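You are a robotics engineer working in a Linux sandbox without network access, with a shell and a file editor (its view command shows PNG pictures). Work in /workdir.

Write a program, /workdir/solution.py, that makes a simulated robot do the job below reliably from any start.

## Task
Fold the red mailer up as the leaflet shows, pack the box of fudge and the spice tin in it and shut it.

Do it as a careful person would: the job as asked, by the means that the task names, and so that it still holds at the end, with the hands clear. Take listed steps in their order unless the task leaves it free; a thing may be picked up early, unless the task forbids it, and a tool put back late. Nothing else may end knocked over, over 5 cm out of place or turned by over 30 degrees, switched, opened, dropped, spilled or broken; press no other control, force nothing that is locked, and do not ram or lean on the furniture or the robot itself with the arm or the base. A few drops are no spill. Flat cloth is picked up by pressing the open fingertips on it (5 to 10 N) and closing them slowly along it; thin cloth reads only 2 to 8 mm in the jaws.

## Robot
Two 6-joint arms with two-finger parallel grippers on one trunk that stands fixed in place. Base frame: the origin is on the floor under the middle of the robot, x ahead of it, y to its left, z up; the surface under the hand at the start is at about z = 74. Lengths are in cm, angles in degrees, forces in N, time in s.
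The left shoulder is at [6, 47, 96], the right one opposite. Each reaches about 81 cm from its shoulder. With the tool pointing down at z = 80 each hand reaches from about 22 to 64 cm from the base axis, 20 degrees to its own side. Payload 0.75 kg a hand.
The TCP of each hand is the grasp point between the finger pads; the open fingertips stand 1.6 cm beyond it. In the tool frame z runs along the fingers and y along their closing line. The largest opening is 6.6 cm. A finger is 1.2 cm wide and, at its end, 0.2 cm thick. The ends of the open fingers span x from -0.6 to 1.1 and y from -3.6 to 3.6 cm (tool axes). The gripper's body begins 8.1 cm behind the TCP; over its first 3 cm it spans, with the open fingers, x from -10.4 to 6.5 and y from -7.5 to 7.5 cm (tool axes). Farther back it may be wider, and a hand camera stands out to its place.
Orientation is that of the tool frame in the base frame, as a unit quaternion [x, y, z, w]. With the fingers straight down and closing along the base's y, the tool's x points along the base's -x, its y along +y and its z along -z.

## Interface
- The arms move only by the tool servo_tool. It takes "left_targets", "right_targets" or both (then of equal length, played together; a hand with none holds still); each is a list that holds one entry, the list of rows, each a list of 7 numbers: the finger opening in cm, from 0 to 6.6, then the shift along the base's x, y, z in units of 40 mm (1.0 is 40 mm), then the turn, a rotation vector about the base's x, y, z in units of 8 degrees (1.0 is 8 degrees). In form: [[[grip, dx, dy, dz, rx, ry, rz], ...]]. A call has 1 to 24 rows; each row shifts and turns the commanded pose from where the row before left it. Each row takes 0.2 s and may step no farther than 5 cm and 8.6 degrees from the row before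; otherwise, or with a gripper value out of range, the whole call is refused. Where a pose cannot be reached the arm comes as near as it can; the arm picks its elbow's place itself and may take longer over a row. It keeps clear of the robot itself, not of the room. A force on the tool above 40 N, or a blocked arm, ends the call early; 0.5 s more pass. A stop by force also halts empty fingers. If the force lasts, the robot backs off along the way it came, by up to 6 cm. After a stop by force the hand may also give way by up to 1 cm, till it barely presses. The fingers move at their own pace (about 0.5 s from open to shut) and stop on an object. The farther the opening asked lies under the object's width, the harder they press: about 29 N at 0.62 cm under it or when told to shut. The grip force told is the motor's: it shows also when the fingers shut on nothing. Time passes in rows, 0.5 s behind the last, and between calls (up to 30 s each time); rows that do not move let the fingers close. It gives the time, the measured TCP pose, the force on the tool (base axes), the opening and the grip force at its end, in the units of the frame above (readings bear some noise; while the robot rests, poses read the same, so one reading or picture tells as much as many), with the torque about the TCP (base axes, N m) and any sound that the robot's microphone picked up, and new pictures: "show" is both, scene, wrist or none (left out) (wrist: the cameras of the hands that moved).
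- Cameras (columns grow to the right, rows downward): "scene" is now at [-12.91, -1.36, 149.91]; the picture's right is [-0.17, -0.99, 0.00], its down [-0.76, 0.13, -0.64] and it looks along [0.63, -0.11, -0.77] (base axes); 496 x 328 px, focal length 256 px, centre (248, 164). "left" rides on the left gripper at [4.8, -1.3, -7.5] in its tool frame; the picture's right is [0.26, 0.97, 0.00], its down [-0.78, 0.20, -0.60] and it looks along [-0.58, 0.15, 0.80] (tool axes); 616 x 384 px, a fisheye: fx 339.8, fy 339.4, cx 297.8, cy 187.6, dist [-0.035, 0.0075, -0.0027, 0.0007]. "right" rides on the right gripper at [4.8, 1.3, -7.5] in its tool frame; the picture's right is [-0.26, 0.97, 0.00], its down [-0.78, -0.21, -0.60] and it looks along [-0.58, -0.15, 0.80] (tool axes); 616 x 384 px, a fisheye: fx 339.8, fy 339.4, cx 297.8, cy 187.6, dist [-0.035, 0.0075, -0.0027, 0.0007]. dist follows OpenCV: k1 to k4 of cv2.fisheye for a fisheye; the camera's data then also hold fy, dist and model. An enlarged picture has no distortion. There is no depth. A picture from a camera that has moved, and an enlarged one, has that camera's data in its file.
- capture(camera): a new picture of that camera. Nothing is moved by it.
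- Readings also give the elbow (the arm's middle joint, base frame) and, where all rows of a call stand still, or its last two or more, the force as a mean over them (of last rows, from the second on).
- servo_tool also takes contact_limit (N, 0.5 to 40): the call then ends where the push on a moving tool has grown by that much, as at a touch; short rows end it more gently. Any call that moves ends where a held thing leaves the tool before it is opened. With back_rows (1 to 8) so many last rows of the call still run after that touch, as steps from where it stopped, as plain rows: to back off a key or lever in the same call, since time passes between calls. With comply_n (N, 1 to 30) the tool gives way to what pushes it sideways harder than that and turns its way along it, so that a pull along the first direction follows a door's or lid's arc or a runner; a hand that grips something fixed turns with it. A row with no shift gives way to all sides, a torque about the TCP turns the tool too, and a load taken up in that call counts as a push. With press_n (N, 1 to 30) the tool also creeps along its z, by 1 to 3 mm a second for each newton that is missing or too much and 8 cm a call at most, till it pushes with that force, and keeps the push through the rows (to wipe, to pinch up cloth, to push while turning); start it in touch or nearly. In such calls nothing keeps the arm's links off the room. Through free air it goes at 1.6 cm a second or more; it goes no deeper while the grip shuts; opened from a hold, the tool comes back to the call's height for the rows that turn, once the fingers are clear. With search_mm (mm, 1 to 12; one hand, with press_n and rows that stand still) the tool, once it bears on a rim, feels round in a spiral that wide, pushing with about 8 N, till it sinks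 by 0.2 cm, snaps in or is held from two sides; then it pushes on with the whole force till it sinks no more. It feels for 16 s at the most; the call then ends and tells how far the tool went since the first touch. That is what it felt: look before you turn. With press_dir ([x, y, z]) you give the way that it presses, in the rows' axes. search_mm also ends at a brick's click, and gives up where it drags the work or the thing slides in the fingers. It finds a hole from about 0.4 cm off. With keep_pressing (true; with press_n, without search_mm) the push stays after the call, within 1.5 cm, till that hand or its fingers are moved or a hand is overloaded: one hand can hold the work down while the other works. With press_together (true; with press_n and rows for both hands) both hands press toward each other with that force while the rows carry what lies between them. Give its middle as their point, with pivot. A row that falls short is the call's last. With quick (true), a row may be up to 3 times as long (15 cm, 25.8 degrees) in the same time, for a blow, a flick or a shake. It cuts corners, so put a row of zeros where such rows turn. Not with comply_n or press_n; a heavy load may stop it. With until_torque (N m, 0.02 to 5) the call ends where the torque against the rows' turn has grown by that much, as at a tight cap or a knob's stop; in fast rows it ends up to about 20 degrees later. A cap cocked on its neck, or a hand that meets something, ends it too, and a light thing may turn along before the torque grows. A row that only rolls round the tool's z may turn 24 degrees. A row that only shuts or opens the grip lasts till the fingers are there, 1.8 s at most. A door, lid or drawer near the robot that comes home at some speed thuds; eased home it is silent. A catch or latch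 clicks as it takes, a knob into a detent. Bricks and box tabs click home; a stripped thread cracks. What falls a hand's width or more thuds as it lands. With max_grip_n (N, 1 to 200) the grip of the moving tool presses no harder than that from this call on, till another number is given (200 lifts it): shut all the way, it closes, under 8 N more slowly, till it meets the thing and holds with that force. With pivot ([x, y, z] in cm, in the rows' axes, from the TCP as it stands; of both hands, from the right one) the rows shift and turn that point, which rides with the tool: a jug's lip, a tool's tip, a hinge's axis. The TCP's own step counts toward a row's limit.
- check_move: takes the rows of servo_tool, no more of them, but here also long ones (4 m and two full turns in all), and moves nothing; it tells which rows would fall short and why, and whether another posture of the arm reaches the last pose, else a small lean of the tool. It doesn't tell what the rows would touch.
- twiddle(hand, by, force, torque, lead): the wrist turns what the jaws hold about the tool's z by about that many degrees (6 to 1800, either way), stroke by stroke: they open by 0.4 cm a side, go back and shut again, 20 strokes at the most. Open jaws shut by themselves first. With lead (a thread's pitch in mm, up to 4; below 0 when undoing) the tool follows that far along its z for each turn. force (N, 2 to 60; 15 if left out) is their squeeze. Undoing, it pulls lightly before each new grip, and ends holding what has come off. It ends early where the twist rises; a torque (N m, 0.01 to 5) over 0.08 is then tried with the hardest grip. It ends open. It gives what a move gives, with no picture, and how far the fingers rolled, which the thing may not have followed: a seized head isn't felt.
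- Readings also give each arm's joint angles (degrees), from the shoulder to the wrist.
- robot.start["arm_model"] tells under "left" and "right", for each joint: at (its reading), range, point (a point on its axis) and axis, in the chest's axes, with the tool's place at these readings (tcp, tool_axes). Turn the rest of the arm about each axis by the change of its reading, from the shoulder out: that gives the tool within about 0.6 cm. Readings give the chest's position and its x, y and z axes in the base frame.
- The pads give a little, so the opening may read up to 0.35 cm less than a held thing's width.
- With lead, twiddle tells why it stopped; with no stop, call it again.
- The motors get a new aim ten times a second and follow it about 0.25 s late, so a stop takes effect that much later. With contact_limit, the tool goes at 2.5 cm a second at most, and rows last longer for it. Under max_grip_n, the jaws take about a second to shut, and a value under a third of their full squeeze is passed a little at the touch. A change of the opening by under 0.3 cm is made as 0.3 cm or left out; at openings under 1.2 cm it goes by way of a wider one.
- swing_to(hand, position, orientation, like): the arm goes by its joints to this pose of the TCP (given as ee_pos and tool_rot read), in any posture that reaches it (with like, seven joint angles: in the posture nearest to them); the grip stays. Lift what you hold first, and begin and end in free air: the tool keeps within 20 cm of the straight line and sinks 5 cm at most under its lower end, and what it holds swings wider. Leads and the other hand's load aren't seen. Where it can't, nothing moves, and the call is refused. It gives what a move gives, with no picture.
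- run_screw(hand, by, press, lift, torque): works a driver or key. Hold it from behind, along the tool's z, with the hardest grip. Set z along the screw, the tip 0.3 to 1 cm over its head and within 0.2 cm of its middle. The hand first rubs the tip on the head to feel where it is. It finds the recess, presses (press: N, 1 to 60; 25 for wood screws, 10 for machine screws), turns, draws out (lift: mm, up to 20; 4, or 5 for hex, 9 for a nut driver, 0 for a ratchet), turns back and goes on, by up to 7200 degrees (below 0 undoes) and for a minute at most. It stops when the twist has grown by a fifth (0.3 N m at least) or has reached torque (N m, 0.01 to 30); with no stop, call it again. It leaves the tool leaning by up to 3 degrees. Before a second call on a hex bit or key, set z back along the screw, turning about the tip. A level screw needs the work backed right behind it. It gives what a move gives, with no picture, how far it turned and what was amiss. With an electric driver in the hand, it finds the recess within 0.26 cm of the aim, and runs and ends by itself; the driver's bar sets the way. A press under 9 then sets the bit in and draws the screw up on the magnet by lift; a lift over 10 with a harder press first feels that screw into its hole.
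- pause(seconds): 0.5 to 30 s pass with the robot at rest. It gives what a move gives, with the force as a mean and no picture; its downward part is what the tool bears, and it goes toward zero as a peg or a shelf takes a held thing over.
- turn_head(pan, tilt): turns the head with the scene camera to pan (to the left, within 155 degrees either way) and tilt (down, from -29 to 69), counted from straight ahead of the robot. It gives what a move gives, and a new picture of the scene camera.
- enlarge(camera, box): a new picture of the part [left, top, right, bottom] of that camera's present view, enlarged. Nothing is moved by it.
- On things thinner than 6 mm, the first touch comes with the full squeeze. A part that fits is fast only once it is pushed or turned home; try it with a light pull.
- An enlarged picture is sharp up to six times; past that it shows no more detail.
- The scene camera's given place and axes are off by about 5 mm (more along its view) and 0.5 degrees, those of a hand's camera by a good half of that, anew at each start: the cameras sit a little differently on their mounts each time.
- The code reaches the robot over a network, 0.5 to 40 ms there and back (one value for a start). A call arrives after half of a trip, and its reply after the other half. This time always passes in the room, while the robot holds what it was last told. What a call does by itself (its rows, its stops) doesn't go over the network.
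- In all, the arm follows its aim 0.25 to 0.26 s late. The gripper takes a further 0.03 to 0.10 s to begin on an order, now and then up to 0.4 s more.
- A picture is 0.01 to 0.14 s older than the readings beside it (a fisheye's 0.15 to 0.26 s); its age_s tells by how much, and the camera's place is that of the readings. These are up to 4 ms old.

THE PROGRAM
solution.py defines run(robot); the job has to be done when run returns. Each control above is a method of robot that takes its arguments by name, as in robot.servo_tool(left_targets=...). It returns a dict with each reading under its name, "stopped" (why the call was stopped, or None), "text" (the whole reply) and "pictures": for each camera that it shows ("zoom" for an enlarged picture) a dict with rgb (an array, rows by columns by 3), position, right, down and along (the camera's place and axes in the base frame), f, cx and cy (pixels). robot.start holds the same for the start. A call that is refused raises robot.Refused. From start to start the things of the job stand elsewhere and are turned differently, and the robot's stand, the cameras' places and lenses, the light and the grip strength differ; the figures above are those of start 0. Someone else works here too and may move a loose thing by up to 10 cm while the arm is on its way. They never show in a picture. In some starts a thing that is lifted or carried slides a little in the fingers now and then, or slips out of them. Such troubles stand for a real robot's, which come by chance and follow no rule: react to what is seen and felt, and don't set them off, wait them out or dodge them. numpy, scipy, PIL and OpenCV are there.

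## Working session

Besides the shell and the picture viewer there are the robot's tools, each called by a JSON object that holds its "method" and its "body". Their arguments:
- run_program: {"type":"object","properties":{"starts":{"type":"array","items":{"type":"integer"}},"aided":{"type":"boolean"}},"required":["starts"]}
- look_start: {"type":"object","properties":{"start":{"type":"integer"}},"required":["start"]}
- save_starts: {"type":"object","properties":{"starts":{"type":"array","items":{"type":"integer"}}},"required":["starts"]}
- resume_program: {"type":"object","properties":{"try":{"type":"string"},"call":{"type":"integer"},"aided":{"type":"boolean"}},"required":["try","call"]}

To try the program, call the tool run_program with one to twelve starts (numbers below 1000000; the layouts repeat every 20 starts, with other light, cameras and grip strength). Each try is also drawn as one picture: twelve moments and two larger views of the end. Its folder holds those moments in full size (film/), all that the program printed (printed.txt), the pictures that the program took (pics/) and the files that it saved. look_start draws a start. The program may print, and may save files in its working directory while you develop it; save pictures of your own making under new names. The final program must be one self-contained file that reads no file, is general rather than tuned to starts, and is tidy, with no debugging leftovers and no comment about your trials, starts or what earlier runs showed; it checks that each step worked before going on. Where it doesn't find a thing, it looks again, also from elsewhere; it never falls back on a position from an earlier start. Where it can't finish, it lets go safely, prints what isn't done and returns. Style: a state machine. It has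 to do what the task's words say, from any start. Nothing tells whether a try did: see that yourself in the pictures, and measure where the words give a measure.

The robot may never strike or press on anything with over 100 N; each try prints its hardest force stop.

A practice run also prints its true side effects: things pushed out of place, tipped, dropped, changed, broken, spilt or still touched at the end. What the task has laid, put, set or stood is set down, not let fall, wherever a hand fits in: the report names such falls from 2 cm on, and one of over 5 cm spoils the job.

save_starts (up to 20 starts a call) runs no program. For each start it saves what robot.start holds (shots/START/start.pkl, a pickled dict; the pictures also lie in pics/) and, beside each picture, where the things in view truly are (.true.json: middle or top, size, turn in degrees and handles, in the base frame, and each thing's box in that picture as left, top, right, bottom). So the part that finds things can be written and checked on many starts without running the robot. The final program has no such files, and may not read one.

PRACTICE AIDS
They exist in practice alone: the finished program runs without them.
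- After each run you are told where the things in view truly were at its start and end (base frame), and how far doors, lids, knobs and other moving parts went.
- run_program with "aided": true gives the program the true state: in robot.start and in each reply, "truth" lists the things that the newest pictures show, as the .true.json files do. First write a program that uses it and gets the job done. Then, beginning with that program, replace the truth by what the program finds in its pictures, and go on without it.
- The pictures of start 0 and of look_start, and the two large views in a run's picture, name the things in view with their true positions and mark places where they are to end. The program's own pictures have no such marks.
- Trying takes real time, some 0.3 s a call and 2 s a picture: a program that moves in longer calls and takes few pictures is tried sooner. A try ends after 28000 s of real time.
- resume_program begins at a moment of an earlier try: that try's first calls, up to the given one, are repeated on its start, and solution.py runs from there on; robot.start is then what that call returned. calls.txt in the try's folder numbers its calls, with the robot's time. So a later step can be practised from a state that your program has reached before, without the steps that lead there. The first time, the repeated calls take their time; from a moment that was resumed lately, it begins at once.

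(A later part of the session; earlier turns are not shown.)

```bash
cd /workdir && cat src/a_core.py src/b_arms.py
```

```text
from collections import namedtuple
from functools import lru_cache

import cv2
import numpy as np
from scipy.spatial.transform import Rotation

# --------------------------------------------------------------------------
# Geometry (cm and degrees throughout)
# --------------------------------------------------------------------------
TABLE = 74.0
UP = np.array([0.0, 0.0, 1.0])
HANDS = ("left", "right")


class Trouble(Exception):
    """A step did not go as planned."""


def unit(v):
    v = np.asarray(v, float)
    return v / np.linalg.norm(v)


def sind(a):
    return np.sin(np.radians(a))


def cosd(a):
    return np.cos(np.radians(a))


def wrap(a, period=360.0):
    return (a + period / 2) % period - period / 2


def rot_x(a):
    c, s = cosd(a), sind(a)
    return np.array([[1, 0, 0], [0, c, -s], [0, s, c]])


def rot_y(a):
    c, s = cosd(a), sind(a)
    return np.array([[c, 0, s], [0, 1, 0], [-s, 0, c]])


def rot_z(a):
    c, s = cosd(a), sind(a)
    return np.array([[c, -s, 0], [s, c, 0], [0, 0, 1]])


def from_rotvec(w):
    return cv2.Rodrigues(np.radians(np.asarray(w, float)))[0]


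def to_rotvec(R):
    return np.degrees(Rotation.from_matrix(R).as_rotvec())


def robust_fit(misfit, x, doubt, widths):
    """Gauss-Newton steps on misfit(x), with x near zero by `doubt` and misfits beyond `widths` counting less.

    Returns x, its weight matrix and the misfits.
    """
    doubt = np.asarray(doubt, float)
    for width in widths:
        r = misfit(x)
        J = np.column_stack([(misfit(x + 1e-3 * d) - r) / 1e-3 for d in np.diag(doubt)])
        step = np.zeros(len(x))
        for _ in range(6):
            weight = 1 / (1 + ((r + J @ step) / width) ** 2)
            H = J.T @ (weight[:, None] * J) + np.eye(len(x))
            step = -np.linalg.solve(H, J.T @ (weight * r) + x / doubt)
        x = x + step * doubt
    return x, H / np.outer(doubt, doubt), misfit(x)


def tool_frame(z, y):
    """Tool axes with the fingers along z and closing as nearly along y as can be."""
    z = unit(z)
    y = unit(np.asarray(y, float) - z * (z @ y))
    return np.column_stack([np.cross(y, z), y, z])


def steps_between(a, b, step, turn):
    need = max(np.linalg.norm(b[0] - a[0]) / step, np.linalg.norm(to_rotvec(b[1] @ a[1].T)) / turn)
    return max(1, int(np.ceil(need - 1e-6)))


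def through(poses, step=1.0, turn=6.0):
    """Poses (p, R, opening) on straight lines through some poses, the first left out."""
    way = []
    for a, b in zip(poses, poses[1:]):
        n, w = steps_between(a, b, step, turn), to_rotvec(b[1] @ a[1].T)
        way += [(a[0] + (b[0] - a[0]) * f, from_rotvec(w * f) @ a[1], a[2] + (b[2] - a[2]) * f) for f in np.arange(1, n + 1) / n]
    return way


def moved(pose, shift, opening=None):
    return pose[0] + shift, pose[1], pose[2] if opening is None else opening


# --------------------------------------------------------------------------
# Arm kinematics
# --------------------------------------------------------------------------
MIRROR = {"left": -1.0, "right": 1.0}
SHOULDER = {"left": np.array([6.0, 47.0, 96.0]), "right": np.array([6.0, -47.0, 96.0])}
UPPER_ARM = np.array([6.0, 0.0, 30.0])
FOREARM = 30.0
WRIST_TO_TCP = 20.0
FLANGE = np.array([[0.0, 0, 1], [0, 1, 0], [-1, 0, 0]])
JOINT_RANGE = np.array([[-170, 170], [-100, 66], [16, 172], [-168, 168], [9, 121], [-168, 168]], float)


def arm_chain(hand, q):
    """TCP, tool axes, joint axes and a point on each joint axis."""
    s = MIRROR[hand]
    waist = rot_z(s * q[0])
    upper = waist @ rot_y(q[1])
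    fore = upper @ rot_y(q[2] - 90)
    rolled = fore @ rot_x(s * q[3])
    bent = rolled @ rot_y(q[4])
    elbow = SHOULDER[hand] + upper @ UPPER_ARM
    wrist = elbow + FOREARM * fore[:, 0]
    axes = np.array([s * UP, waist[:, 1], waist[:, 1], s * fore[:, 0], rolled[:, 1], s * bent[:, 0]])
    points = np.array([SHOULDER[hand], SHOULDER[hand], elbow, wrist, wrist, wrist])
    return wrist + WRIST_TO_TCP * bent[:, 0], bent @ rot_x(s * q[5]) @ FLANGE, axes, points


def forward(hand, q):
    return arm_chain(hand, q)[:2]


def inverse(hand, p, R):
    """Joint angles for a pose (elbow up, wrist bent forward), or None if it is too far."""
    s = MIRROR[hand]
    w = p - WRIST_TO_TCP * R[:, 2] - SHOULDER[hand]
    a, d = np.linalg.norm(UPPER_ARM), np.linalg.norm(w)
    if not 10.0 < d < a + FOREARM - 0.01:
        return None
    waist = np.degrees(np.arctan2(w[1], w[0]))
    rise = np.degrees(np.arcsin(w[2] / d))
    upper = rise + np.degrees(np.arccos((a * a + d * d - FOREARM**2) / (2 * a * d)))
    fore = rise - np.degrees(np.arccos((FOREARM**2 + d * d - a * a) / (2 * FOREARM * d)))
    shoulder = np.degrees(np.arctan2(UPPER_ARM[2], UPPER_ARM[0])) - upper
    W = (rot_z(waist) @ rot_y(-fore)).T @ R @ FLANGE.T
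    wrist = np.degrees([np.arctan2(W[1, 0], -W[2, 0]), np.arccos(np.clip(W[0, 0], -1, 1)), np.arctan2(W[0, 1], W[0, 2])])
    return np.array([s * waist, shoulder, 90 - fore - shoulder, s * wrist[0], wrist[1], s * wrist[2]])


def joint_margin(q):
    """Degrees left to the nearest end of the joints' working ranges."""
    return -99.0 if q is None else float(min((q - JOINT_RANGE[:, 0]).min(), (JOINT_RANGE[:, 1] - q).min()))


# --------------------------------------------------------------------------
# The shape of a hand, for keeping clear
# --------------------------------------------------------------------------
OPEN, SHUT = 6.6, 0.0
TIP = np.array([0.25, 0.0, 1.6])
PLATFORM_EDGE, PLATFORM_TOP = 17.0, 83.3


def hand_boxes(opening):
    """(low corner, high corner) of the boxes that make up a hand, in tool axes."""
    boxes = [((-2.3, -7.5, -10.2), (2.3, 7.5, -7.6)), ((-12.0, -2.4, -13.5), (-2.3, 2.4, -8.6)),
             ((2.3, -2.6, -10.0), (6.5, 2.6, -7.0)), ((-3.0, -3.0, -23.0), (3.0, 3.0, -10.2))]
    for low, high, half, thick in ((0.4, 1.6, 0.8, 0.45), (-1.4, 0.4, 1.3, 1.05), (-3.2, -1.4, 1.9, 1.7), (-7.6, -3.2, 2.6, 2.3)):
        boxes.append(((0.25 - half, opening / 2, low), (0.25 + half, opening / 2 + thick, high)))
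        boxes.append(((0.25 - half, -opening / 2 - thick, low), (0.25 + half, -opening / 2, high)))
    return np.array(boxes)


@lru_cache(maxsize=None)
def hand_points(opening):
    """Points along the edges of a hand's boxes."""
    points = []
    for low, high in hand_boxes(opening):
        grid = np.stack(np.meshgrid(*[np.linspace(a, b, 2 + int((b - a) / 2.2)) for a, b in zip(low, high)]), -1).reshape(-1, 3)
        points.append(grid[((grid == low) | (grid == high)).sum(1) >= 2])
    return np.concatenate(points)


def hand_cloud(pose):
    return pose[0] + hand_points(round(float(pose[2]), 1)) @ pose[1].T


def distance_to_hand(points, pose):
    """Distance of the nearest of some points from a hand at (p, R, opening); below 0 inside it."""
    boxes = hand_boxes(pose[2])
    local = ((points - pose[0]) @ pose[1])[:, None]
    gap = np.maximum(boxes[:, 0] - local, local - boxes[:, 1])
    return float((np.linalg.norm(np.maximum(gap, 0), axis=-1) + np.minimum(gap.max(-1), 0)).min())


def hands_gap(a, b):
    return min(distance_to_hand(hand_cloud(a), b), distance_to_hand(hand_cloud(b), a))


def platform_gap(pose):
    cloud = hand_cloud(pose)
    return float(np.maximum(cloud[:, 0] - PLATFORM_EDGE, cloud[:, 2] - PLATFORM_TOP).min())


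def hand_frame(lean, closing, camera):
    """Tool axes for a hand that leans by the level vector `lean` (degrees), its fisheye on the side `camera`."""
    angle = np.linalg.norm(lean)
    R = tool_frame(-UP * cosd(angle) - np.asarray(lean) / max(angle, 1e-9) * sind(angle), closing)
    return R if R[:, 0] @ camera > 0 else R @ rot_z(180)


def tips_at(point, R, opening=SHUT, finger=None):
    """The pose with the fingertips' middle at a point, or the pad's tip of the finger on the side `finger`."""
    tip = TIP if finger is None else TIP + [0, np.sign(R[:, 1] @ finger) * opening / 2, 0]
    return point - R @ tip, R, opening


# --------------------------------------------------------------------------
# Moving the soft arms precisely
# --------------------------------------------------------------------------
STICTION = np.array([0.15, 0.96, 0.40, 0.22, 0.27, 0.21])
CREEP = np.array([0.1, 0.04, 0.14, 0.25, 0.4, 0.5])
ROW_SHIFT, ROW_TURN = 4.9, 8.4
BODY_MARGIN = 1.0


def sag(hand, q):
    """How far gravity draws each joint from its aim."""
    _, R, axes, points = arm_chain(hand, q)
    lever = np.cross(-UP, axes)
    upper, fore, tool = lever @ (points[2] - points[1]) / 30, lever @ (points[3] - points[2]) / 30, lever @ R[:, 2]
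    return np.array([0, 0.67 * upper[1] + 0.98 * fore[1], 0.35 * fore[2], 0.43 * tool[3], 0.47 * tool[4], 0])


class Arm:
    """One arm: what it was told, where it is, and what its readings are off by."""

    def __init__(self, hand, reading):
        self.hand = hand
        self.zero, self.base, self.tool, self.mount = np.zeros(6), np.zeros(3), np.zeros(3), np.zeros(6)
        self.lag = np.zeros(6)
        self.sent = (np.array(reading[hand + "_ee_pos"]), Rotation.from_quat(reading[hand + "_tool_rot"]).as_matrix())
        self.time = reading["t"]
        self.read(reading)
        self.grip = min(OPEN, self.width)
        self.goal = self.q.copy()
        self.learn()

    def read(self, reading):
        self.read_pose = (np.array(reading[self.hand + "_ee_pos"]),
                          Rotation.from_quat(reading[self.hand + "_tool_rot"]).as_matrix())
        q = inverse(self.hand, *self.read_pose)
        self.q = np.delete(reading[self.hand + "_joint angles"], 2) if q is None else q
        self.force = np.array(reading[self.hand + "_wrist_force"])
        self.width = reading[self.hand + "_grip_width"]

    def place(self, q):
        """Where the tool truly is when the joints read q."""
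        p, R = forward(self.hand, q + self.zero)
        return p + self.base + R @ self.tool, R

    def joints(self, p, R):
        """What the joints read when the tool truly is at a pose, or None."""
        q = inverse(self.hand, p - self.base - R @ self.tool, R)
        return None if q is None else q - self.zero

    def camera(self, picture, q):
        """A picture of this hand's camera, with the camera's true place."""
        local, (p, R) = shifted(in_axes(picture, *forward(self.hand, q)), self.mount), self.place(q)
        return in_axes(local, -R.T @ p, R.T)

    @property
    def pose(self):
        return *self.place(self.q), self.grip

    @property
    def tips(self):
        p, R, _ = self.pose
        return p + R @ TIP

    @property
    def target(self):
        """Where the tool was last meant to go."""
        return *self.place(self.goal), self.grip

    def learn(self):
        """With the hand in free air: note the offset between commands and the motors' aim."""
        p, R = forward(self.hand, self.q - self.lag - sag(self.hand, self.q))
        self.offset = (p - self.sent[0], self.sent[1].T @ R)

    def rest(self, until):
        """Standing joints creep toward their aim."""
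        eased = self.lag * np.exp(-CREEP * max(0.0, until - self.time))
        self.goal = self.goal + eased - self.lag
        self.lag, self.time = eased, until

    def solve(self, p, R):
        q = self.joints(p, R)
        if joint_margin(q) < -2:
            raise Trouble(f"the {self.hand} hand cannot reach {np.round(p, 1)}")
        return q

    def can_reach(self, poses, margin=2.0):
        """Whether the joints and the robot's own body let the hand get to all these poses."""
        for p, R, opening in poses:
            q = self.joints(p, R)
            if joint_margin(q) < margin or platform_gap((*forward(self.hand, q), opening)) < BODY_MARGIN:
                return False
        return True

    def joint_way(self, pose, step=4.0, turn=7.0):
        """Poses on the way there by the joints."""
        a, b = self.goal, self.solve(*pose[:2])
        probe = [self.place(a + (b - a) * k / 8) for k in range(9)]
        n = 8 * max(max(np.linalg.norm(y[0] - x[0]) / step, np.linalg.norm(to_rotvec(y[1] @ x[1].T)) / turn)
                    for x, y in zip(probe, probe[1:]))
        n = max(1, int(np.ceil(max(n, np.abs(b - a).max() / 12))))
        return [(*self.place(a + (b - a) * k / n), pose[2]) for k in range(1, n + 1)]

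    def aims(self, poses):
        """Commanded poses that lead the joints by their friction; the first only takes up the slack."""
        joints = [self.solve(*pose[:2]) for pose in poses]
        out = []
        for k, q in enumerate(joints):
            step = q - self.goal
            self.lag = np.where(np.abs(step) > 0.02, -np.sign(step) * STICTION, self.lag)
            for aim in ([self.goal, q] if k == 0 else [q]):
                p, R = forward(self.hand, aim - self.lag - sag(self.hand, aim))
                out.append((p - self.offset[0], R @ self.offset[1].T))
            self.goal = q
        return out


class Rig:
    """Both arms and the cameras."""

    def __init__(self, robot):
        self.robot = robot
        self.reply, self.time = robot.start, robot.start["t"]
        self.arms = {hand: Arm(hand, robot.start) for hand in HANDS}

    def __getitem__(self, hand):
        return self.arms[hand]

    def call(self, tool, **arguments):
        self.reply = getattr(self.robot, tool)(**arguments)
        if "left_ee_pos" in self.reply:
            self.time = self.reply["t"]
            for arm in self.arms.values():
                arm.read(self.reply)
        return self.reply

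    def check(self, ways):
        """Refuse ways that are out of reach or bring the hands into each other."""
        for hand, way in ways.items():
            for pose in way:
                self[hand].solve(*pose[:2])
        limit = min(0.2, hands_gap(self["left"].pose, self["right"].pose) - 0.2)
        for k in range(max(map(len, ways.values()))):
            if hands_gap(*[ways[hand][k] if hand in ways else self[hand].pose for hand in HANDS]) < limit:
                raise Trouble("the hands would meet")

    def follow(self, ways, free=False, settle=0, **options):
        """Lead the hands through lists of true poses (p, R, opening), one pose a row.

        free says that the hands end in free air. Returns why the motion was stopped, or None.
        """
        count = max(map(len, ways.values()))
        ways = {hand: list(way) + [way[-1]] * (count - len(way) + settle) for hand, way in ways.items()}
        self.check(ways)
        aims, grips, rows = {}, {}, {hand: [] for hand in ways}
        for hand, way in ways.items():
            self[hand].rest(self.time)
            aims[hand], grips[hand] = self[hand].aims(way), [self[hand].grip] + [pose[2] for pose in way]
        for k in range(count + settle + 1):
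            parts = max(steps_between(self[h].sent, aims[h][k], ROW_SHIFT, ROW_TURN) for h in ways)
            for hand in ways:
                arm, (p, R) = self[hand], aims[hand][k]
                row = [grips[hand][k], *((p - arm.sent[0]) / 4 / parts), *(to_rotvec(R @ arm.sent[1].T) / 8 / parts)]
                rows[hand] += [[float(x) for x in row]] * parts
                arm.sent, arm.grip = (p, R), grips[hand][k]
        total, show = len(rows[hand]), options.pop("show", None)
        size = int(np.ceil(total / np.ceil(total / 24)))
        for first in range(0, total, size):
            batch = {hand + "_targets": [rows[hand][first:first + size]] for hand in ways}
            if show and first + size >= total:
                batch["show"] = show
            reply = self.call("servo_tool", **batch, **options)
            short = "out of reach" in reply["text"]
            if reply["stopped"] or short:
                for arm in self.arms.values():
                    arm.goal, arm.lag = arm.q.copy(), np.zeros(6)
                    arm.learn()
                if short or "contact_limit" not in options:
                    raise Trouble("a move fell short" if short else reply["stopped"])
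                break
        for hand in ways:
            arm = self[hand]
            arm.time = self.time
            if free or options.get("press_n"):
                arm.goal = arm.q.copy()
                arm.learn()
        return self.reply["stopped"]

    def line(self, hand, *poses, step=1.0, turn=6.0, **options):
        """Straight lines from pose to pose."""
        return self.follow({hand: through([self[hand].target, *poses], step, turn)}, **options)

    def travel(self, goals, **options):
        """Through free air by the joints."""
        return self.follow({hand: self[hand].joint_way(pose) for hand, pose in goals.items()}, free=True, **options)

    def press(self, hand, force, direction=-UP, rows=6, **options):
        """Creep along a direction until the hand pushes with this force."""
        arm = self[hand]
        self.call("servo_tool", **{hand + "_targets": [[[float(arm.grip)] + [0.0] * 6] * rows]},
                  press_n=force, press_dir=[float(x) for x in direction], **options)
        arm.goal, arm.time = arm.q.copy(), self.time
        arm.learn()
        return self.reply["stopped"]
```

```bash
cd /workdir && cat src/c_model.py src/d_calib.py src/e_eyes.py dev/aid.py dev/aid2.py dev/watchdog.py dev/fake.py dev/fk.sh dev/build.sh
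```

```text
# --------------------------------------------------------------------------
# The mailer: panels of the blank in its own axes (u across, v toward the lid)
# --------------------------------------------------------------------------
CARD = 0.28
SIDES = {"L": -1.0, "R": 1.0}


def build_panels():
    """name: (parent, point on the crease, crease axis, outline)."""

    def both(half):
        return half + [(-u, v) for u, v in half[::-1]]

    panels = {
        "base": (None, None, None, both([(8.83, -5.4), (8.83, 5.4)])),
        "front": ("base", (0, -5.4), (-1, 0), both([(0.4, -10.85), (0.85, -11.2), (1.1, -11.9), (8.48, -11.9), (8.48, -5.4)])),
        "back": ("base", (0, 5.4), (1, 0), both([(8.48, 5.4), (8.48, 11.9)])),
        "lid": ("back", (0, 11.9), (1, 0), both([(7.75, 11.9), (7.75, 22.38)])),
        "flap": ("lid", (0, 22.38), (1, 0),
                 both([(7.25, 22.38), (7.25, 26.1), (7.05, 27.0), (6.6, 27.65), (5.95, 28.1), (5.1, 28.28)])),
    }
    ear = [(8.48, 5.75), (13.1, 5.75), (13.45, 6.1), (13.45, 10.1), (11.0, 11.55), (8.48, 11.65)]
    wing = [(7.75, 12.2), (8.6, 12.35), (9.7, 12.85), (11.0, 13.85), (12.2, 15.1), (13.3, 16.55), (13.3, 19.8), (7.75, 21.75)]
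    for side, s in SIDES.items():
        for name, parent, outline in (
            ("back ear", "back", ear),
            ("front ear", "front", [(u, -v) for u, v in ear]),
            ("outer", "base", [(8.83, -5.52), (15.33, -5.52), (15.33, 5.52), (8.83, 5.52)]),
            ("top", "outer " + side, [(15.33, -5.12), (16.02, -5.12), (16.02, 5.12), (15.33, 5.12)]),
            ("inner", "top " + side, [(16.02, -5.12), (22.28, -4.85), (22.28, 4.85), (16.02, 5.12)]),
            ("wing", "lid", wing),
        ):
            panels[f"{name} {side}"] = (parent, (s * outline[0][0], 0), (0, -s), [(s * u, v) for u, v in outline])
    return panels


PANELS = build_panels()


def outline_edges(outline):
    """(start, end, outward normal) of each edge of an outline."""
    outline = np.array(outline, float)
    turn = np.sign(cv2.contourArea(outline.astype("f4"), True))
    return [(a, b, turn * unit([b[1] - a[1], a[0] - b[0]])) for a, b in zip(outline, np.roll(outline, -1, 0))]


def edge_samples(step=0.45):
    """Panel number, place and outward normal of points along all panels' edges, the tabs left out."""
    rows = [(k, *(a + (b - a) * f), 0.0, *normal, 0.0)
            for k, panel in enumerate(PANELS.values()) for a, b, normal in outline_edges(panel[3])
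            for count in [max(1, int(np.linalg.norm(b - a) / step))] for f in (np.arange(count) + 0.5) / count]
    rows = np.array([row for row in rows if not (abs(row[1]) > 22 and 1.5 < abs(row[2]) < 4.2)])
    return rows[:, 0].astype(int), rows[:, 1:4], rows[:, 4:]


EDGE_PANEL, EDGE_POINT, EDGE_NORMAL = edge_samples()
PANEL_BOUNDS = [np.array([(*normal, -normal @ a) for a, _, normal in outline_edges(cv2.convexHull(np.array(panel[3], "f4"))[:, 0])])
                for panel in PANELS.values()]


class Mailer:
    """Where the mailer lies and how far each crease is folded."""

    def __init__(self, x, y, yaw, angles=None):
        self.x, self.y, self.yaw = x, y, yaw
        self.angles = dict.fromkeys(PANELS, 0.0) | (angles or {})

    @property
    def axes(self):
        return rot_z(self.yaw)

    def at(self, u, v, height=0.0):
        return np.array([self.x, self.y, TABLE]) + self.axes @ [u, v, height]

    def changed(self, shift=(0.0, 0.0, 0.0), angles=None):
        return Mailer(self.x + shift[0], self.y + shift[1], self.yaw + shift[2], self.angles | (angles or {}))

    def panel_poses(self):
        """For each panel, (R, t) that take its flat mid-plane points to the base frame."""
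        poses = {}
        for name, (parent, point, axis, _) in PANELS.items():
            if parent is None:
                poses[name] = (self.axes, self.at(0, 0, CARD / 2))
            elif self.angles[name] == 0:
                poses[name] = poses[parent]
            else:
                R, t = poses[parent]
                fold, crease = from_rotvec(self.angles[name] * np.array([*axis, 0.0])), np.array([*point, 0.0])
                poses[name] = (R @ fold, t + R @ (crease - fold @ crease))
        return poses

    def edges(self, eye, which=slice(None)):
        """Points, tangents and outward normals of the panels' edges, on the faces turned to an eye."""
        R, t = (np.array(part)[EDGE_PANEL[which]] for part in zip(*self.panel_poses().values()))
        points, normals = np.einsum("nij,nj->ni", R, EDGE_POINT[which]) + t, np.einsum("nij,nj->ni", R, EDGE_NORMAL[which])
        face = R[:, :, 2] * np.sign(((eye - points) * R[:, :, 2]).sum(1, keepdims=True))
        return points + face * CARD / 2, np.cross(face, normals), normals

    def ray_hits(self, eye, points):
        """For each panel and ray from an eye through a point: where they meet (1 is at the point), or infinity."""
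        hits = []
        for (R, t), bounds in zip(self.panel_poses().values(), PANEL_BOUNDS):
            origin, rays = (eye - t) @ R, (points - eye) @ R
            reach = (np.sign(origin[2]) * CARD / 2 - origin[2]) / (rays[:, 2] + 1e-12)
            inside = ((origin[:2] + reach[:, None] * rays[:, :2]) @ bounds[:, :2].T + bounds[:, 2]).max(1) <= 0
            hits.append(np.where(inside & (reach > 0), reach, np.inf))
        return np.array(hits)

    def silhouette(self, eye):
        """Which edge points have no other panel just beyond them, as seen from an eye."""
        points, tangents, normals = self.edges(eye)
        across = np.cross(points - eye, tangents)
        across /= np.linalg.norm(across, axis=1, keepdims=True)
        slant = (across * normals).sum(1, keepdims=True)
        free = np.isinf(self.ray_hits(eye, points + 0.4 * np.sign(slant) * across)).all(0)
        return np.flatnonzero(free & (np.abs(slant[:, 0]) > 0.15))

# --------------------------------------------------------------------------
# Cameras and calibration against the flat blank
# --------------------------------------------------------------------------
def project(camera, points):
    """Pixel places of points."""
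    d = np.asarray(points) - camera["position"]
    x, y, z = d @ camera["right"], d @ camera["down"], d @ camera["along"]
    if camera.get("model") == "fisheye":
        r = np.hypot(x, y) + 1e-9
        angle = np.arctan2(r, z)
        scale = angle * np.polyval([*camera["dist"][::-1], 1.0], angle * angle) / r
        return np.stack([camera["cx"] + camera["f"] * x * scale, camera["cy"] + camera["fy"] * y * scale], -1) - 0.5
    z = np.maximum(z, 1e-3)
    return np.stack([camera["cx"] + camera["f"] * x / z, camera["cy"] + camera["f"] * y / z], -1) - 0.5


def shifted(camera, x):
    """The camera moved by x[:3] and turned about its own place by the rotation vector x[3:]."""
    R = from_rotvec(x[3:])
    return {**camera, "position": np.asarray(camera["position"]) + x[:3],
            **{axis: R @ np.asarray(camera[axis]) for axis in ("right", "down", "along")}}


def in_axes(camera, p, R):
    """The camera as given in the axes R that stand at p."""
    return {**camera, "position": R.T @ (camera["position"] - p), **{axis: R.T @ camera[axis] for axis in ("right", "down", "along")}}


def sample(image, xy):
    return cv2.remap(image, xy[..., 0].astype("f4"), xy[..., 1].astype("f4"), cv2.INTER_LINEAR,
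                     borderMode=cv2.BORDER_CONSTANT, borderValue=np.nan)


def is_red(rgb):
    return (rgb[..., 0] - rgb[..., 1] > 0.22 * (rgb[..., 0] + rgb[..., 1] + 20)) & (rgb[..., 2] > 0.55 * rgb[..., 1])


def is_green(rgb):
    return (rgb[..., 1] > 1.06 * rgb[..., 0]) & (rgb[..., 1] > 0.92 * rgb[..., 2]) & (rgb[..., 1] > 45)


def is_hand(rgb):
    return (np.ptp(rgb, axis=-1) < 0.3 * rgb.max(-1) + 6) & (rgb.max(-1) < 125) & ~is_green(rgb)


def is_backdrop(rgb):
    return (rgb[..., 0] - rgb[..., 1] < 0.08 * (rgb[..., 0] + rgb[..., 1] + 20)) & ~is_hand(rgb)


def redness(rgb):
    return ((rgb[..., :1] - rgb[..., 1:2]) / (rgb[..., :1] + rgb[..., 1:2] + 20)) * 150


def smoothed(picture):
    return {**picture, **{key: np.array(picture[key], float) for key in ("position", "right", "down", "along")},
            "image": cv2.GaussianBlur(picture["rgb"].astype("f4"), (0, 0), 0.7)}


def find_edges(camera, points, tangents, outward, reach, inside, outside, measure=None):
    """Search across some edges for a step from one kind of colour to another.

    Returns which of the points have one, where it lies in the picture, and the direction across it.
    """
    start = project(camera, points)
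    along = project(camera, points + 0.02 * tangents) - start
    across = np.stack([along[:, 1], -along[:, 0]], 1) / (np.linalg.norm(along, axis=1, keepdims=True) + 1e-9)
    across *= np.sign(((project(camera, points + 0.02 * outward) - start) * across).sum(1, keepdims=True))
    steps = np.arange(-reach - 3, reach + 3.1, 0.5)
    colours = sample(camera["image"], start[:, None] + steps[None, :, None] * across[:, None])
    values = measure(colours) if measure else colours
    k = np.arange(len(steps) - 12)
    score = np.nan_to_num(np.linalg.norm(values[:, k + 8] - values[:, k + 4], axis=-1))
    score *= inside(colours[:, k]) * outside(colours[:, k + 12]) * np.exp(-0.5 * (steps[k + 6] / (0.8 * reach)) ** 2)
    found = np.flatnonzero(score.max(1) > 6)
    best = score.argmax(1)[found]
    part = values[found[:, None], best[:, None] + np.arange(13)]
    rise = part[:, :1] - part[:, -1:]
    share = np.clip(((part - part[:, -1:]) * rise).sum(-1) / ((rise * rise).sum(-1) + 1e-9), 0, 1)
    return found, start[found] + (steps[best] + 0.5 * (np.nansum(share, 1) - 0.5))[:, None] * across[found], across[found]


def fit_to_edges(camera, rim, reaches, doubt, *colours):
    """The shift of a camera that lays a rim (points, tangents, outward) on its edges, and the fit's weight matrix."""
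    x = np.zeros(6)
    for reach in reaches:
        found, edge, across = find_edges(shifted(camera, x), *rim, reach, *colours)
        if len(found) < 28:
            return None
        blur = max(0.5, reach / 10)
        x, weight, errors = robust_fit(lambda y: ((project(shifted(camera, y), rim[0][found]) - edge) * across).sum(1) / blur,
                                       x, doubt, (4, 2))
    return (x, weight) if np.median(np.abs(errors)) < 1.4 else None


def finger_rim():
    """The edges of the open fingers' ends, in tool axes."""
    rim = []
    for s in (-1, 1):
        for start, way, outward, lengths in (
            ((-0.08, 3.3, 1.6), (1, 0, 0), (0, 0, 1), np.linspace(0.2, 0.85, 6)),
            ((-0.1, 3.3, 1.6), (-0.36, 0.1, -1), (-1, 0, 0), np.linspace(0.3, 4.5, 12)),
            ((0.86, 3.6, 1.6), (0.203, 0.43, -1), (1, 0, 0), np.linspace(0.4, 3.0, 8)),
        ):
            rim += [np.array([np.add(start, np.multiply(way, d)), way, outward]) * [1, s, 1] for d in lengths]
    return tuple(np.swapaxes(rim, 0, 1))


def find_mount(hand, views):
    """How a hand's camera sits on its mount, from the open fingers in its pictures."""
    fits = [fit_to_edges(in_axes(picture, *forward(hand, q)), finger_rim(), (24, 16, 10, 6, 4, 3),
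                         [0.25] * 3 + [0.25] * 3, is_hand, lambda rgb: ~is_hand(rgb)) for q, picture in views]
    fits = [fit[0] for fit in fits if fit is not None]
    return np.median(fits, 0) if fits else np.zeros(6)


def fit_to_blank(camera, blank, reaches=(45, 40, 30, 20, 12, 8, 5, 4, 4), doubt=(3, 3, 3, 6, 6, 6)):
    rim = blank.edges(camera["position"], blank.silhouette(camera["position"]))
    return fit_to_edges(camera, rim, reaches, doubt, is_red, is_green, redness)


def camera_change(camera, other):
    """The shift that takes one camera's place and axes to another's."""
    axes = [np.column_stack([c[axis] for axis in ("right", "down", "along")]) for c in (camera, other)]
    return np.r_[other["position"] - camera["position"], to_rotvec(axes[1] @ axes[0].T)]


def calibrate(rig, views, blank):
    """Find the arms' errors, the scene camera's error and the blank's place from (camera name, joints, picture) views.

    Returns the blank, the scene camera's shift and how many views of each camera agree with them.
    """
    fitted = []
    for name, q, picture in views:
        fit = fit_to_blank(picture, blank, *([(24, 16, 12, 8, 5, 4), [2.0] * 6] if name == "scene" else []))
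        if fit is not None:
            spread = 2 * np.linalg.inv(fit[1]) + np.diag([0.03**2] * 3 + [0.1**2] * 3)
            fitted.append((name, q, picture, fit[0], np.linalg.cholesky(np.linalg.inv(spread)).T))
    mounts = {hand: find_mount(hand, [view[1:] for view in views if view[0] == hand]) for hand in HANDS}
    doubt = np.r_[np.tile([0.7, 0.7, 0.7, 2.5, 2.5, 3] + [0.3] * 3 + [0.15] * 3 + [0.15] * 3, 2), [0.5] * 6, 2.0, 2.0, 3.0]

    def misfit(x):
        for hand, own in zip(HANDS, (x[:15], x[15:30])):
            rig[hand].zero, rig[hand].base, rig[hand].tool = own[:6], own[6:9], own[9:12]
            rig[hand].mount = mounts[hand] + np.r_[0, 0, 0, own[12:]]
        out, turn = [], rot_z(x[38])
        for name, q, picture, seen, weight in fitted:
            camera = shifted(picture, x[30:36]) if name == "scene" else rig[name].camera(picture, q)
            camera = in_axes(camera, blank.at(0, 0) + [x[36], x[37], 0] - turn @ blank.at(0, 0), turn)
            out.append(weight @ (camera_change(picture, camera) - seen))
        return np.concatenate(out)

    x, _, errors = robust_fit(misfit, np.zeros(39), doubt, (100, 10, 3))
    errors = np.abs(errors).reshape(-1, 6).max(1)
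    good = {name: sum(f[0] == name and e < 6 for f, e in zip(fitted, errors)) for name in (*HANDS, "scene")}
    return blank.changed(x[36:]), x[30:36], good


def track(mailer, cameras, doubts, slack, loose):
    """Fit the mailer's silhouette to some pictures.

    doubts: how far each camera may be off; slack: how far the mailer may have moved (cm);
    loose: how far some creases may be off. Returns the mailer, each camera's shift and its count of fitting edge points.
    """
    names, first = list(loose), 3 + len(loose)
    doubt = np.concatenate([[slack, slack, 5 * slack], list(loose.values()), *doubts])

    def state(y):
        return (mailer.changed(y[:3], {name: mailer.angles[name] + d for name, d in zip(names, y[3:])}),
                [shifted(camera, shift) for camera, shift in zip(cameras, y[first:].reshape(-1, 6))])

    def misfit(y):
        m, seen = state(y)
        return np.concatenate([((project(camera, m.edges(camera["position"], which)[0]) - edge) * across).sum(1) / blur
                               for camera, (which, edge, across) in zip(seen, matches)])

    x = np.zeros(len(doubt))
    for reach in [r for r in (2.4, 1.8, 1.3, 0.9, 0.6, 0.4, 0.25, 0.15, 0.15) if r <= max(0.6, 1.5 * slack)]:
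        m, seen = state(x)
        matches, blur = [], max(1.0, 4 * reach)
        for camera in seen:
            which = m.silhouette(camera["position"])
            rim = m.edges(camera["position"], which)
            pixels = reach * camera["f"] / np.percentile(np.linalg.norm(rim[0] - camera["position"], axis=1), 25)
            found, edge, across = find_edges(camera, *rim, int(np.clip(pixels, 3, 45)), is_red, is_backdrop, redness)
            matches.append((which[found], edge, across))
        x, _, errors = robust_fit(misfit, x, doubt, (1.5,))
    errors = np.split(np.abs(errors), np.cumsum([len(match[0]) for match in matches]))
    return state(x)[0], x[first:].reshape(-1, 6), [int((e < 1.5).sum()) for e in errors[:-1]]


class Eyes:
    """The cameras, with their errors taken out."""

    def __init__(self, rig):
        self.rig = rig
        self.head = smoothed(rig.reply["pictures"]["scene"])
        self.shift = np.zeros(6)

    def scene(self):
        self.head = smoothed(self.rig.call("capture", camera="scene")["pictures"]["scene"])
        return shifted(self.head, self.shift)

    def zoom(self, centre, radius):
        """An enlarged picture round a point."""
        camera, (rows, columns) = shifted(self.head, self.shift), self.head["rgb"].shape[:2]
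        x, y = project(camera, centre)
        r = camera["f"] * radius / ((centre - camera["position"]) @ camera["along"])
        box = [max(0, x - 1.5 * r), max(0, y - r), min(columns, x + 1.5 * r), min(rows, y + r)]
        picture = self.rig.call("enlarge", camera="scene", box=[int(round(b)) for b in box])["pictures"]["zoom"]
        return shifted(smoothed(picture), self.shift)

    def hand(self, hand):
        picture = smoothed(self.rig.call("capture", camera=hand)["pictures"][hand])
        return self.rig[hand].camera(picture, self.rig[hand].q)

    def calibrate(self, blank):
        """Look at the flat blank from several sides with both hands; returns where it lies."""
        rig, centre = self.rig, blank.at(0, 2)
        views = []
        for roll, inward, forward_, height in ((0, 0, 0, 90), (55, 0, 10, 86), (55, 25, -10, 88), (-35, 10, -15, 85), (-35, -15, 15, 89)):
            goals = {}
            for hand in HANDS:
                s = -MIRROR[hand]
                R = rot_x(-s * inward) @ rot_y(forward_) @ rot_z(-s * roll) @ tool_frame(-UP, [0, 1, 0])
                p = np.array([centre[0] - 1 - 3 * (roll < 0), centre[1] + s * (16 if roll > 0 else 12), height])
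                for _ in range(30):
                    if rig[hand].can_reach([(p, R, OPEN)], 6):
                        break
                    p = p + unit((np.array([36, 26 * s, height]) - p))
                goals[hand] = (p, R, OPEN)
            rig.travel(goals, settle=2, show="wrist")
            views += [(hand, rig[hand].q.copy(), smoothed(rig.reply["pictures"][hand])) for hand in HANDS]
        self.shift = np.zeros(6)
        views.append(("scene", None, self.zoom(blank.at(0, 7), 24)))
        blank, self.shift, good = calibrate(rig, views, blank)
        if min(good["left"], good["right"]) < 3 or not good["scene"]:
            raise Trouble("could not calibrate the cameras on the blank")
        return blank

    def follow_mailer(self, mailer, hands=(), slack=0.8, loose=None):
        """Where the mailer is now; each hand that looks also corrects its own place."""
        cameras = [self.zoom(mailer.at(0, 5, 2), 20)] + [self.hand(hand) for hand in hands]
        doubts = [[0.03] * 6] + [[0.2] * 3 + [0.15] * 3] * len(hands)
        mailer, shifts, counts = track(mailer, cameras, doubts, slack, loose or {})
        for hand, camera, shift in zip(hands, cameras[1:], shifts[1:]):
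            arm = self.rig[hand]
            arm.base = arm.base + shift[:3] + np.cross(np.radians(shift[3:]), arm.tips - camera["position"])
        self.last = (shifts, counts)
        return mailer

# ---- development aids
import os, pickle, json
np.set_printoptions(precision=2, suppress=True, linewidth=220)
NUM=int(os.getcwd().split('start')[-1].split('_')[0]) if 'start' in os.getcwd() else 0
NAMES={'front wall':'front','back wall':'back','lid':'lid','tuck flap':'flap'}
for _w,_s in (('left','L'),('right','R')):
    for _a,_b in (('back ear','back ear'),('front ear','front ear'),('outer wall','outer'),('wall top','top'),('inner wall','inner'),('lid wing','wing')): NAMES[f'{_w} {_a}']=f'{_b} {_s}'
def truth(r): return {NAMES.get(t['name'].replace('red mailer ',''),t['name']):t for t in r.get('truth',[])}
def true_mailer(r):
    T=truth(r); m=T['red mailer']; return Mailer(*m['centre'][:2],m['yaw'],{n:t['now'] for n,t in T.items() if 'now' in t})
SEEN={}
def f1(v,n=1): return '('+' '.join(f'{x:.{n}f}' for x in np.atleast_1d(v))+')'
def report(r,tag=''):
    T=truth(r); o=tag
    if 'red mailer' in T:
        m=T['red mailer']; M=(*m['centre'],m['yaw'],m['tilt'])
        if SEEN.get('M')!=M: o+=f" || M={M}"; SEEN['M']=M
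    for n in sorted(T):
        if 'now' in T[n] and abs(T[n]['now']-SEEN.get(n,0))>0.6: o+=f" | {n} {T[n]['now']}"; SEEN[n]=T[n]['now']
    print(o)
def say(rig,tag='',hands=HANDS):
    o=f"{tag} t={rig.time}"
    for h in hands:
        a=rig[h]; p=a.tips
        if np.linalg.norm(p-SEEN.get(h,0))>0.12 or abs(a.width-SEEN.get(h+'g',0))>0.15:
            o+=f" | {h[0]} {f1(p-[0,0,TABLE],2)} e{f1(a.pose[0]-a.target[0],2)} F{f1(a.force,0)} g{a.width:.2f}"; SEEN[h]=p; SEEN[h+'g']=a.width
    return o

def true_angles(self,r):
    T=truth(r); self.T=T; A={n:t['now'] for n,t in T.items() if 'now' in t}
    self.mailer.angles.update({n:(a if abs(a)>0.3 else 0.0) for n,a in A.items()})
def _note(self,tag,pic=()):
    o=say(self.rig,tag); self.eyes.zoom(self.mailer.at(0,4,3),17); report(self.rig.reply,o); true_angles(self,self.rig.reply)
    for h in pic: self.eyes.hand(h); true_angles(self,self.rig.reply)
_look=Moves.look
def _look2(self,*hands,**k):
    old=self.mailer; m=_look(self,*hands,**k); sh,cnt=self.eyes.last; T=truth(self.rig.reply).get('red mailer',{})
    print(f"   look {hands} -> {m.x:.2f} {m.y:.2f} {m.yaw:.1f} moved {m.x-old.x:.2f} {m.y-old.y:.2f} {m.yaw-old.yaw:.1f} n={cnt}",*[s for s in sh[1:]],{n:round(float(m.angles[n]),1) for n in k.get('loose') or {}},'true',T.get('centre'),T.get('yaw'))
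    return m
Moves.note=_note; Moves.look=_look2
def begin(robot):
    rig=Rig(robot) if robot.start['t']==0 else None; f=f'/workdir/dev/state/{NUM}.pkl'
    if rig:
        J=Moves(rig); J.mailer=J.eyes.calibrate(true_mailer(robot.start)); os.makedirs('/workdir/dev/state',exist_ok=True)
        print('calibrated',[(rig[h].zero,rig[h].base) for h in HANDS],J.mailer.x,J.mailer.y,J.mailer.yaw)
        return rig,J
    S=pickle.load(open(f'/workdir/dev/state/{NUM}_{robot.start["t"]:.1f}.pkl','rb'))
    rig=Rig(robot); rig.reply={**robot.start,'pictures':{'scene':S['head']}}; J=Moves(rig); J.eyes.shift=S['shift']
    for h in HANDS:
        for k,v in S['arms'][h].items(): setattr(rig[h],k,v)
        rig[h].read(robot.start); rig[h].goal=rig[h].q.copy(); rig[h].learn()
    J.mailer=Mailer(*S['mailer']); J.__dict__.update(S.get('extra',{})); CALLS[0]=S['calls']
    return rig,J
CALLS=[0]
def mark(J,tag):
    rig=J.rig; m=J.mailer; rig.call('pause',seconds=0.5); t=rig.reply['t']; print('#### MARK',tag,'t',t,'call',CALLS[0])
    S=dict(head={k:v for k,v in J.eyes.head.items() if k!='image'},shift=J.eyes.shift,mailer=(m.x,m.y,m.yaw,m.angles),calls=CALLS[0],
           arms={h:{k:getattr(rig[h],k) for k in ('zero','base','tool','mount','grip','lag')} for h in HANDS},
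           extra={k:v for k,v in J.__dict__.items() if isinstance(v,(int,float,str,dict,list,tuple,np.ndarray)) and k!='T'})
    for dt in (-0.1,0,0.1): pickle.dump(S,open(f'/workdir/dev/state/{NUM}_{t+dt:.1f}.pkl','wb'))
_call=Rig.call
def _logged(self,tool,**a):
    r=_call(self,tool,**a); CALLS[0]+=1
    odd=[l for l in r.get('text','').split('\n') if l.strip() and not any(l.startswith(k) for k in ('t:','left_','right_','chest','head','left joints','right joints','picture','stops so far')) and 'it has an f, cx' not in l and l.strip()!='taken']
    if odd or globals().get('VERBOSE'):
        hs=[h for h in HANDS if h+'_targets' in a]
        print(f"   [{tool} t={r.get('t')} rows={len(a[hs[0]+'_targets'][0]) if hs else 0}]",*[f"{h[0]} tips={self[h].tips} F={self[h].force} g={self[h].width}" for h in hs],*['\n      >> '+l[:400] for l in odd])
    return r
Rig.call=_logged

# ---- development watchdog
import signal, faulthandler, sys, traceback
_run=run
def run(robot):
    real=sys.stdout; sys.stdout=open('log.txt','w',buffering=1)
    limit=globals().get('WALL',900)
    def boom(*a): raise TimeoutError('wall limit')
    try:
        signal.signal(signal.SIGALRM,boom); signal.alarm(limit)
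    except ValueError: print('no alarm')
    try: faulthandler.dump_traceback_later(limit+90,exit=True,file=open('hang.txt','w'))
    except Exception as e: print('no faulthandler',e)
    try: _run(robot)
    except BaseException: traceback.print_exc(file=sys.stdout)
    finally:
        signal.alarm(0); faulthandler.cancel_dump_traceback_later()
        if 'finish' in globals(): finish()
    sys.stdout.close(); sys.stdout=real
# kinematic stand-in for the robot, to catch reach and clearance errors offline
import sys
src=open('/workdir/solution.py').read().split('# ---- development watchdog')[0]
exec(src)
class Fake:
    def __init__(s,num):
        s.start=pickle.load(open(f'/workdir/shots/{num}/start.pkl','rb')); s.t=0; s.r={k:v for k,v in s.start.items() if k!='pictures'}; s.n=0; s.trace=[]
        s.pose={h:(np.array(s.r[h+'_ee_pos']),Rotation.from_quat(s.r[h+'_tool_rot']).as_matrix()) for h in HANDS}
        s.mingap=9; s.minplat=9; s.near={}
    def reply(s):
        for h in HANDS: s.r[h+'_ee_pos']=list(s.pose[h][0]); s.r[h+'_tool_rot']=list(Rotation.from_matrix(s.pose[h][1]).as_quat())
        s.n+=1; return {**s.r,'t':round(s.t,1),'stopped':None,'text':''}
    def servo_tool(s,left_targets=None,right_targets=None,**kw):
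        T={'left':left_targets,'right':right_targets}; n=len((left_targets or right_targets)[0]); assert n<=24
        for k in range(n):
            for h in HANDS:
                if T[h]:
                    r=np.array(T[h][0][k]); assert np.linalg.norm(r[1:4])*4<5 and np.linalg.norm(r[4:])*8<8.6 and 0<=r[0]<=6.6,r
                    s.pose[h]=(s.pose[h][0]+4*r[1:4],from_rotvec(8*r[4:])@s.pose[h][1]); s.r[h+'_grip_width']=r[0]
                    if kw.get('press_n') and k==0: s.pose[h]=(s.pose[h][0]+0.5*np.array(kw['press_dir']),s.pose[h][1])
            P=[(*s.pose[h],s.r[h+'_grip_width']) for h in HANDS]; s.mingap=min(s.mingap,hands_gap(*P)); s.minplat=min(s.minplat,*map(platform_gap,P))
            if JOB:
                for nm,(R,t) in JOB[0].mailer.panel_poses().items():
                    if R[2,2]<0.9:
                        for h,p in zip(HANDS,P):
                            if not T[h]: continue
                            d=distance_to_hand(GRID[nm]@R.T+t,p)-CARD/2
                            if d<0.6: s.near[h[0]+':'+nm]=round(min(d,s.near.get(h[0]+':'+nm,9)),1)
        s.t+=0.2*n+0.5; return s.reply()
    def pause(s,seconds): s.t+=seconds; return s.reply()
JOB=[]
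def grid(o):
    o=np.array(o,'f4'); g=np.stack(np.meshgrid(*[np.linspace(a,b,2+int((b-a)/0.5)) for a,b in zip(o.min(0),o.max(0))]),-1).reshape(-1,2)
    return np.array([[*p,0] for p in g if cv2.pointPolygonTest(o,(float(p[0]),float(p[1])),True)>-0.01])
GRID={n:grid(p[3]) for n,p in PANELS.items()}
STICTION[:]=0
sag=lambda h,q: np.zeros(6)
NUM=int(sys.argv[1]); fake=Fake(NUM)
def begin(robot):
    rig=Rig(robot); J=Moves(rig); T=json.load(open(f'/workdir/shots/{NUM}/pics/000_scene.true.json')); T=T if isinstance(T,list) else T['things']
    J.mailer=true_mailer({'truth':T}) if len(sys.argv)<3 else Mailer(*WORK_PLACE); J.T=truth({'truth':T}); JOB.append(J); return rig,J
def fnote(self,tag='',*a,**k):
    print(tag,'t',round(fake.t,1),'calls',fake.n,'gap',round(fake.mingap,1),'plat',round(fake.minplat,1),*[f1(self.rig[h].q,0) for h in HANDS],fake.near or ''); fake.near={}; fake.mingap=fake.minplat=9
    if tag=='slid': self.mailer=Mailer(*WORK_PLACE); self.T={'red mailer':{'centre':WORK_PLACE[:2],'yaw':-90}}
    A=self.mailer.angles; L=sys._getframe(1).f_locals
    if tag=='let go': A[L['fold'].name.replace('inner','top')]=13.0
    if tag.startswith('inner'): A['outer'+tag[-2:]]=44.0
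    if tag=='front': A['front']=74.0
    if tag.startswith('back ear'): A[tag]=91.0
    if tag=='front ear': A['front ear '+L['side']]=91.0
    if tag=='back wall': A['back']=L['last']
    if tag=='upright': A['outer '+L['side']]=90.0
    if tag=='over': A['top '+L['side']]=A['inner '+L['side']]=L['hi']/2
    if tag=='down': A['top '+L['side']]=A['inner '+L['side']]=min(90,L['hi']/2+3)
    A.update(globals().get('FAKE_ANGLES',{}).get(tag,{}))
    return self.mailer
Moves.note=fnote
Moves.look=lambda self,*a,**k: self.mailer
mark=lambda J,t: None
Rig.call=_call
run(fake)
#!/bin/bash
cd /workdir; python3 dev/fake.py "$@" > /tmp/fk.txt 2>&1; grep -v -e '^      gap' /tmp/fk.txt | sed -e 's/calls [0-9]* //' -e 's/([-0-9 ]*) ([-0-9 ]*)//' | cut -c1-200 | grep -e '{' -e Trouble -e Error -e 'gap -\?[01]\.' -e 'plat -\?[01]\.'; tail -1 /tmp/fk.txt | cut -c1-100
#!/bin/bash
cd /workdir; cat src/[a-y]_*.py dev/aid.py dev/aid2.py "$@" dev/watchdog.py > solution.py; python3 -m py_compile solution.py && echo built
```

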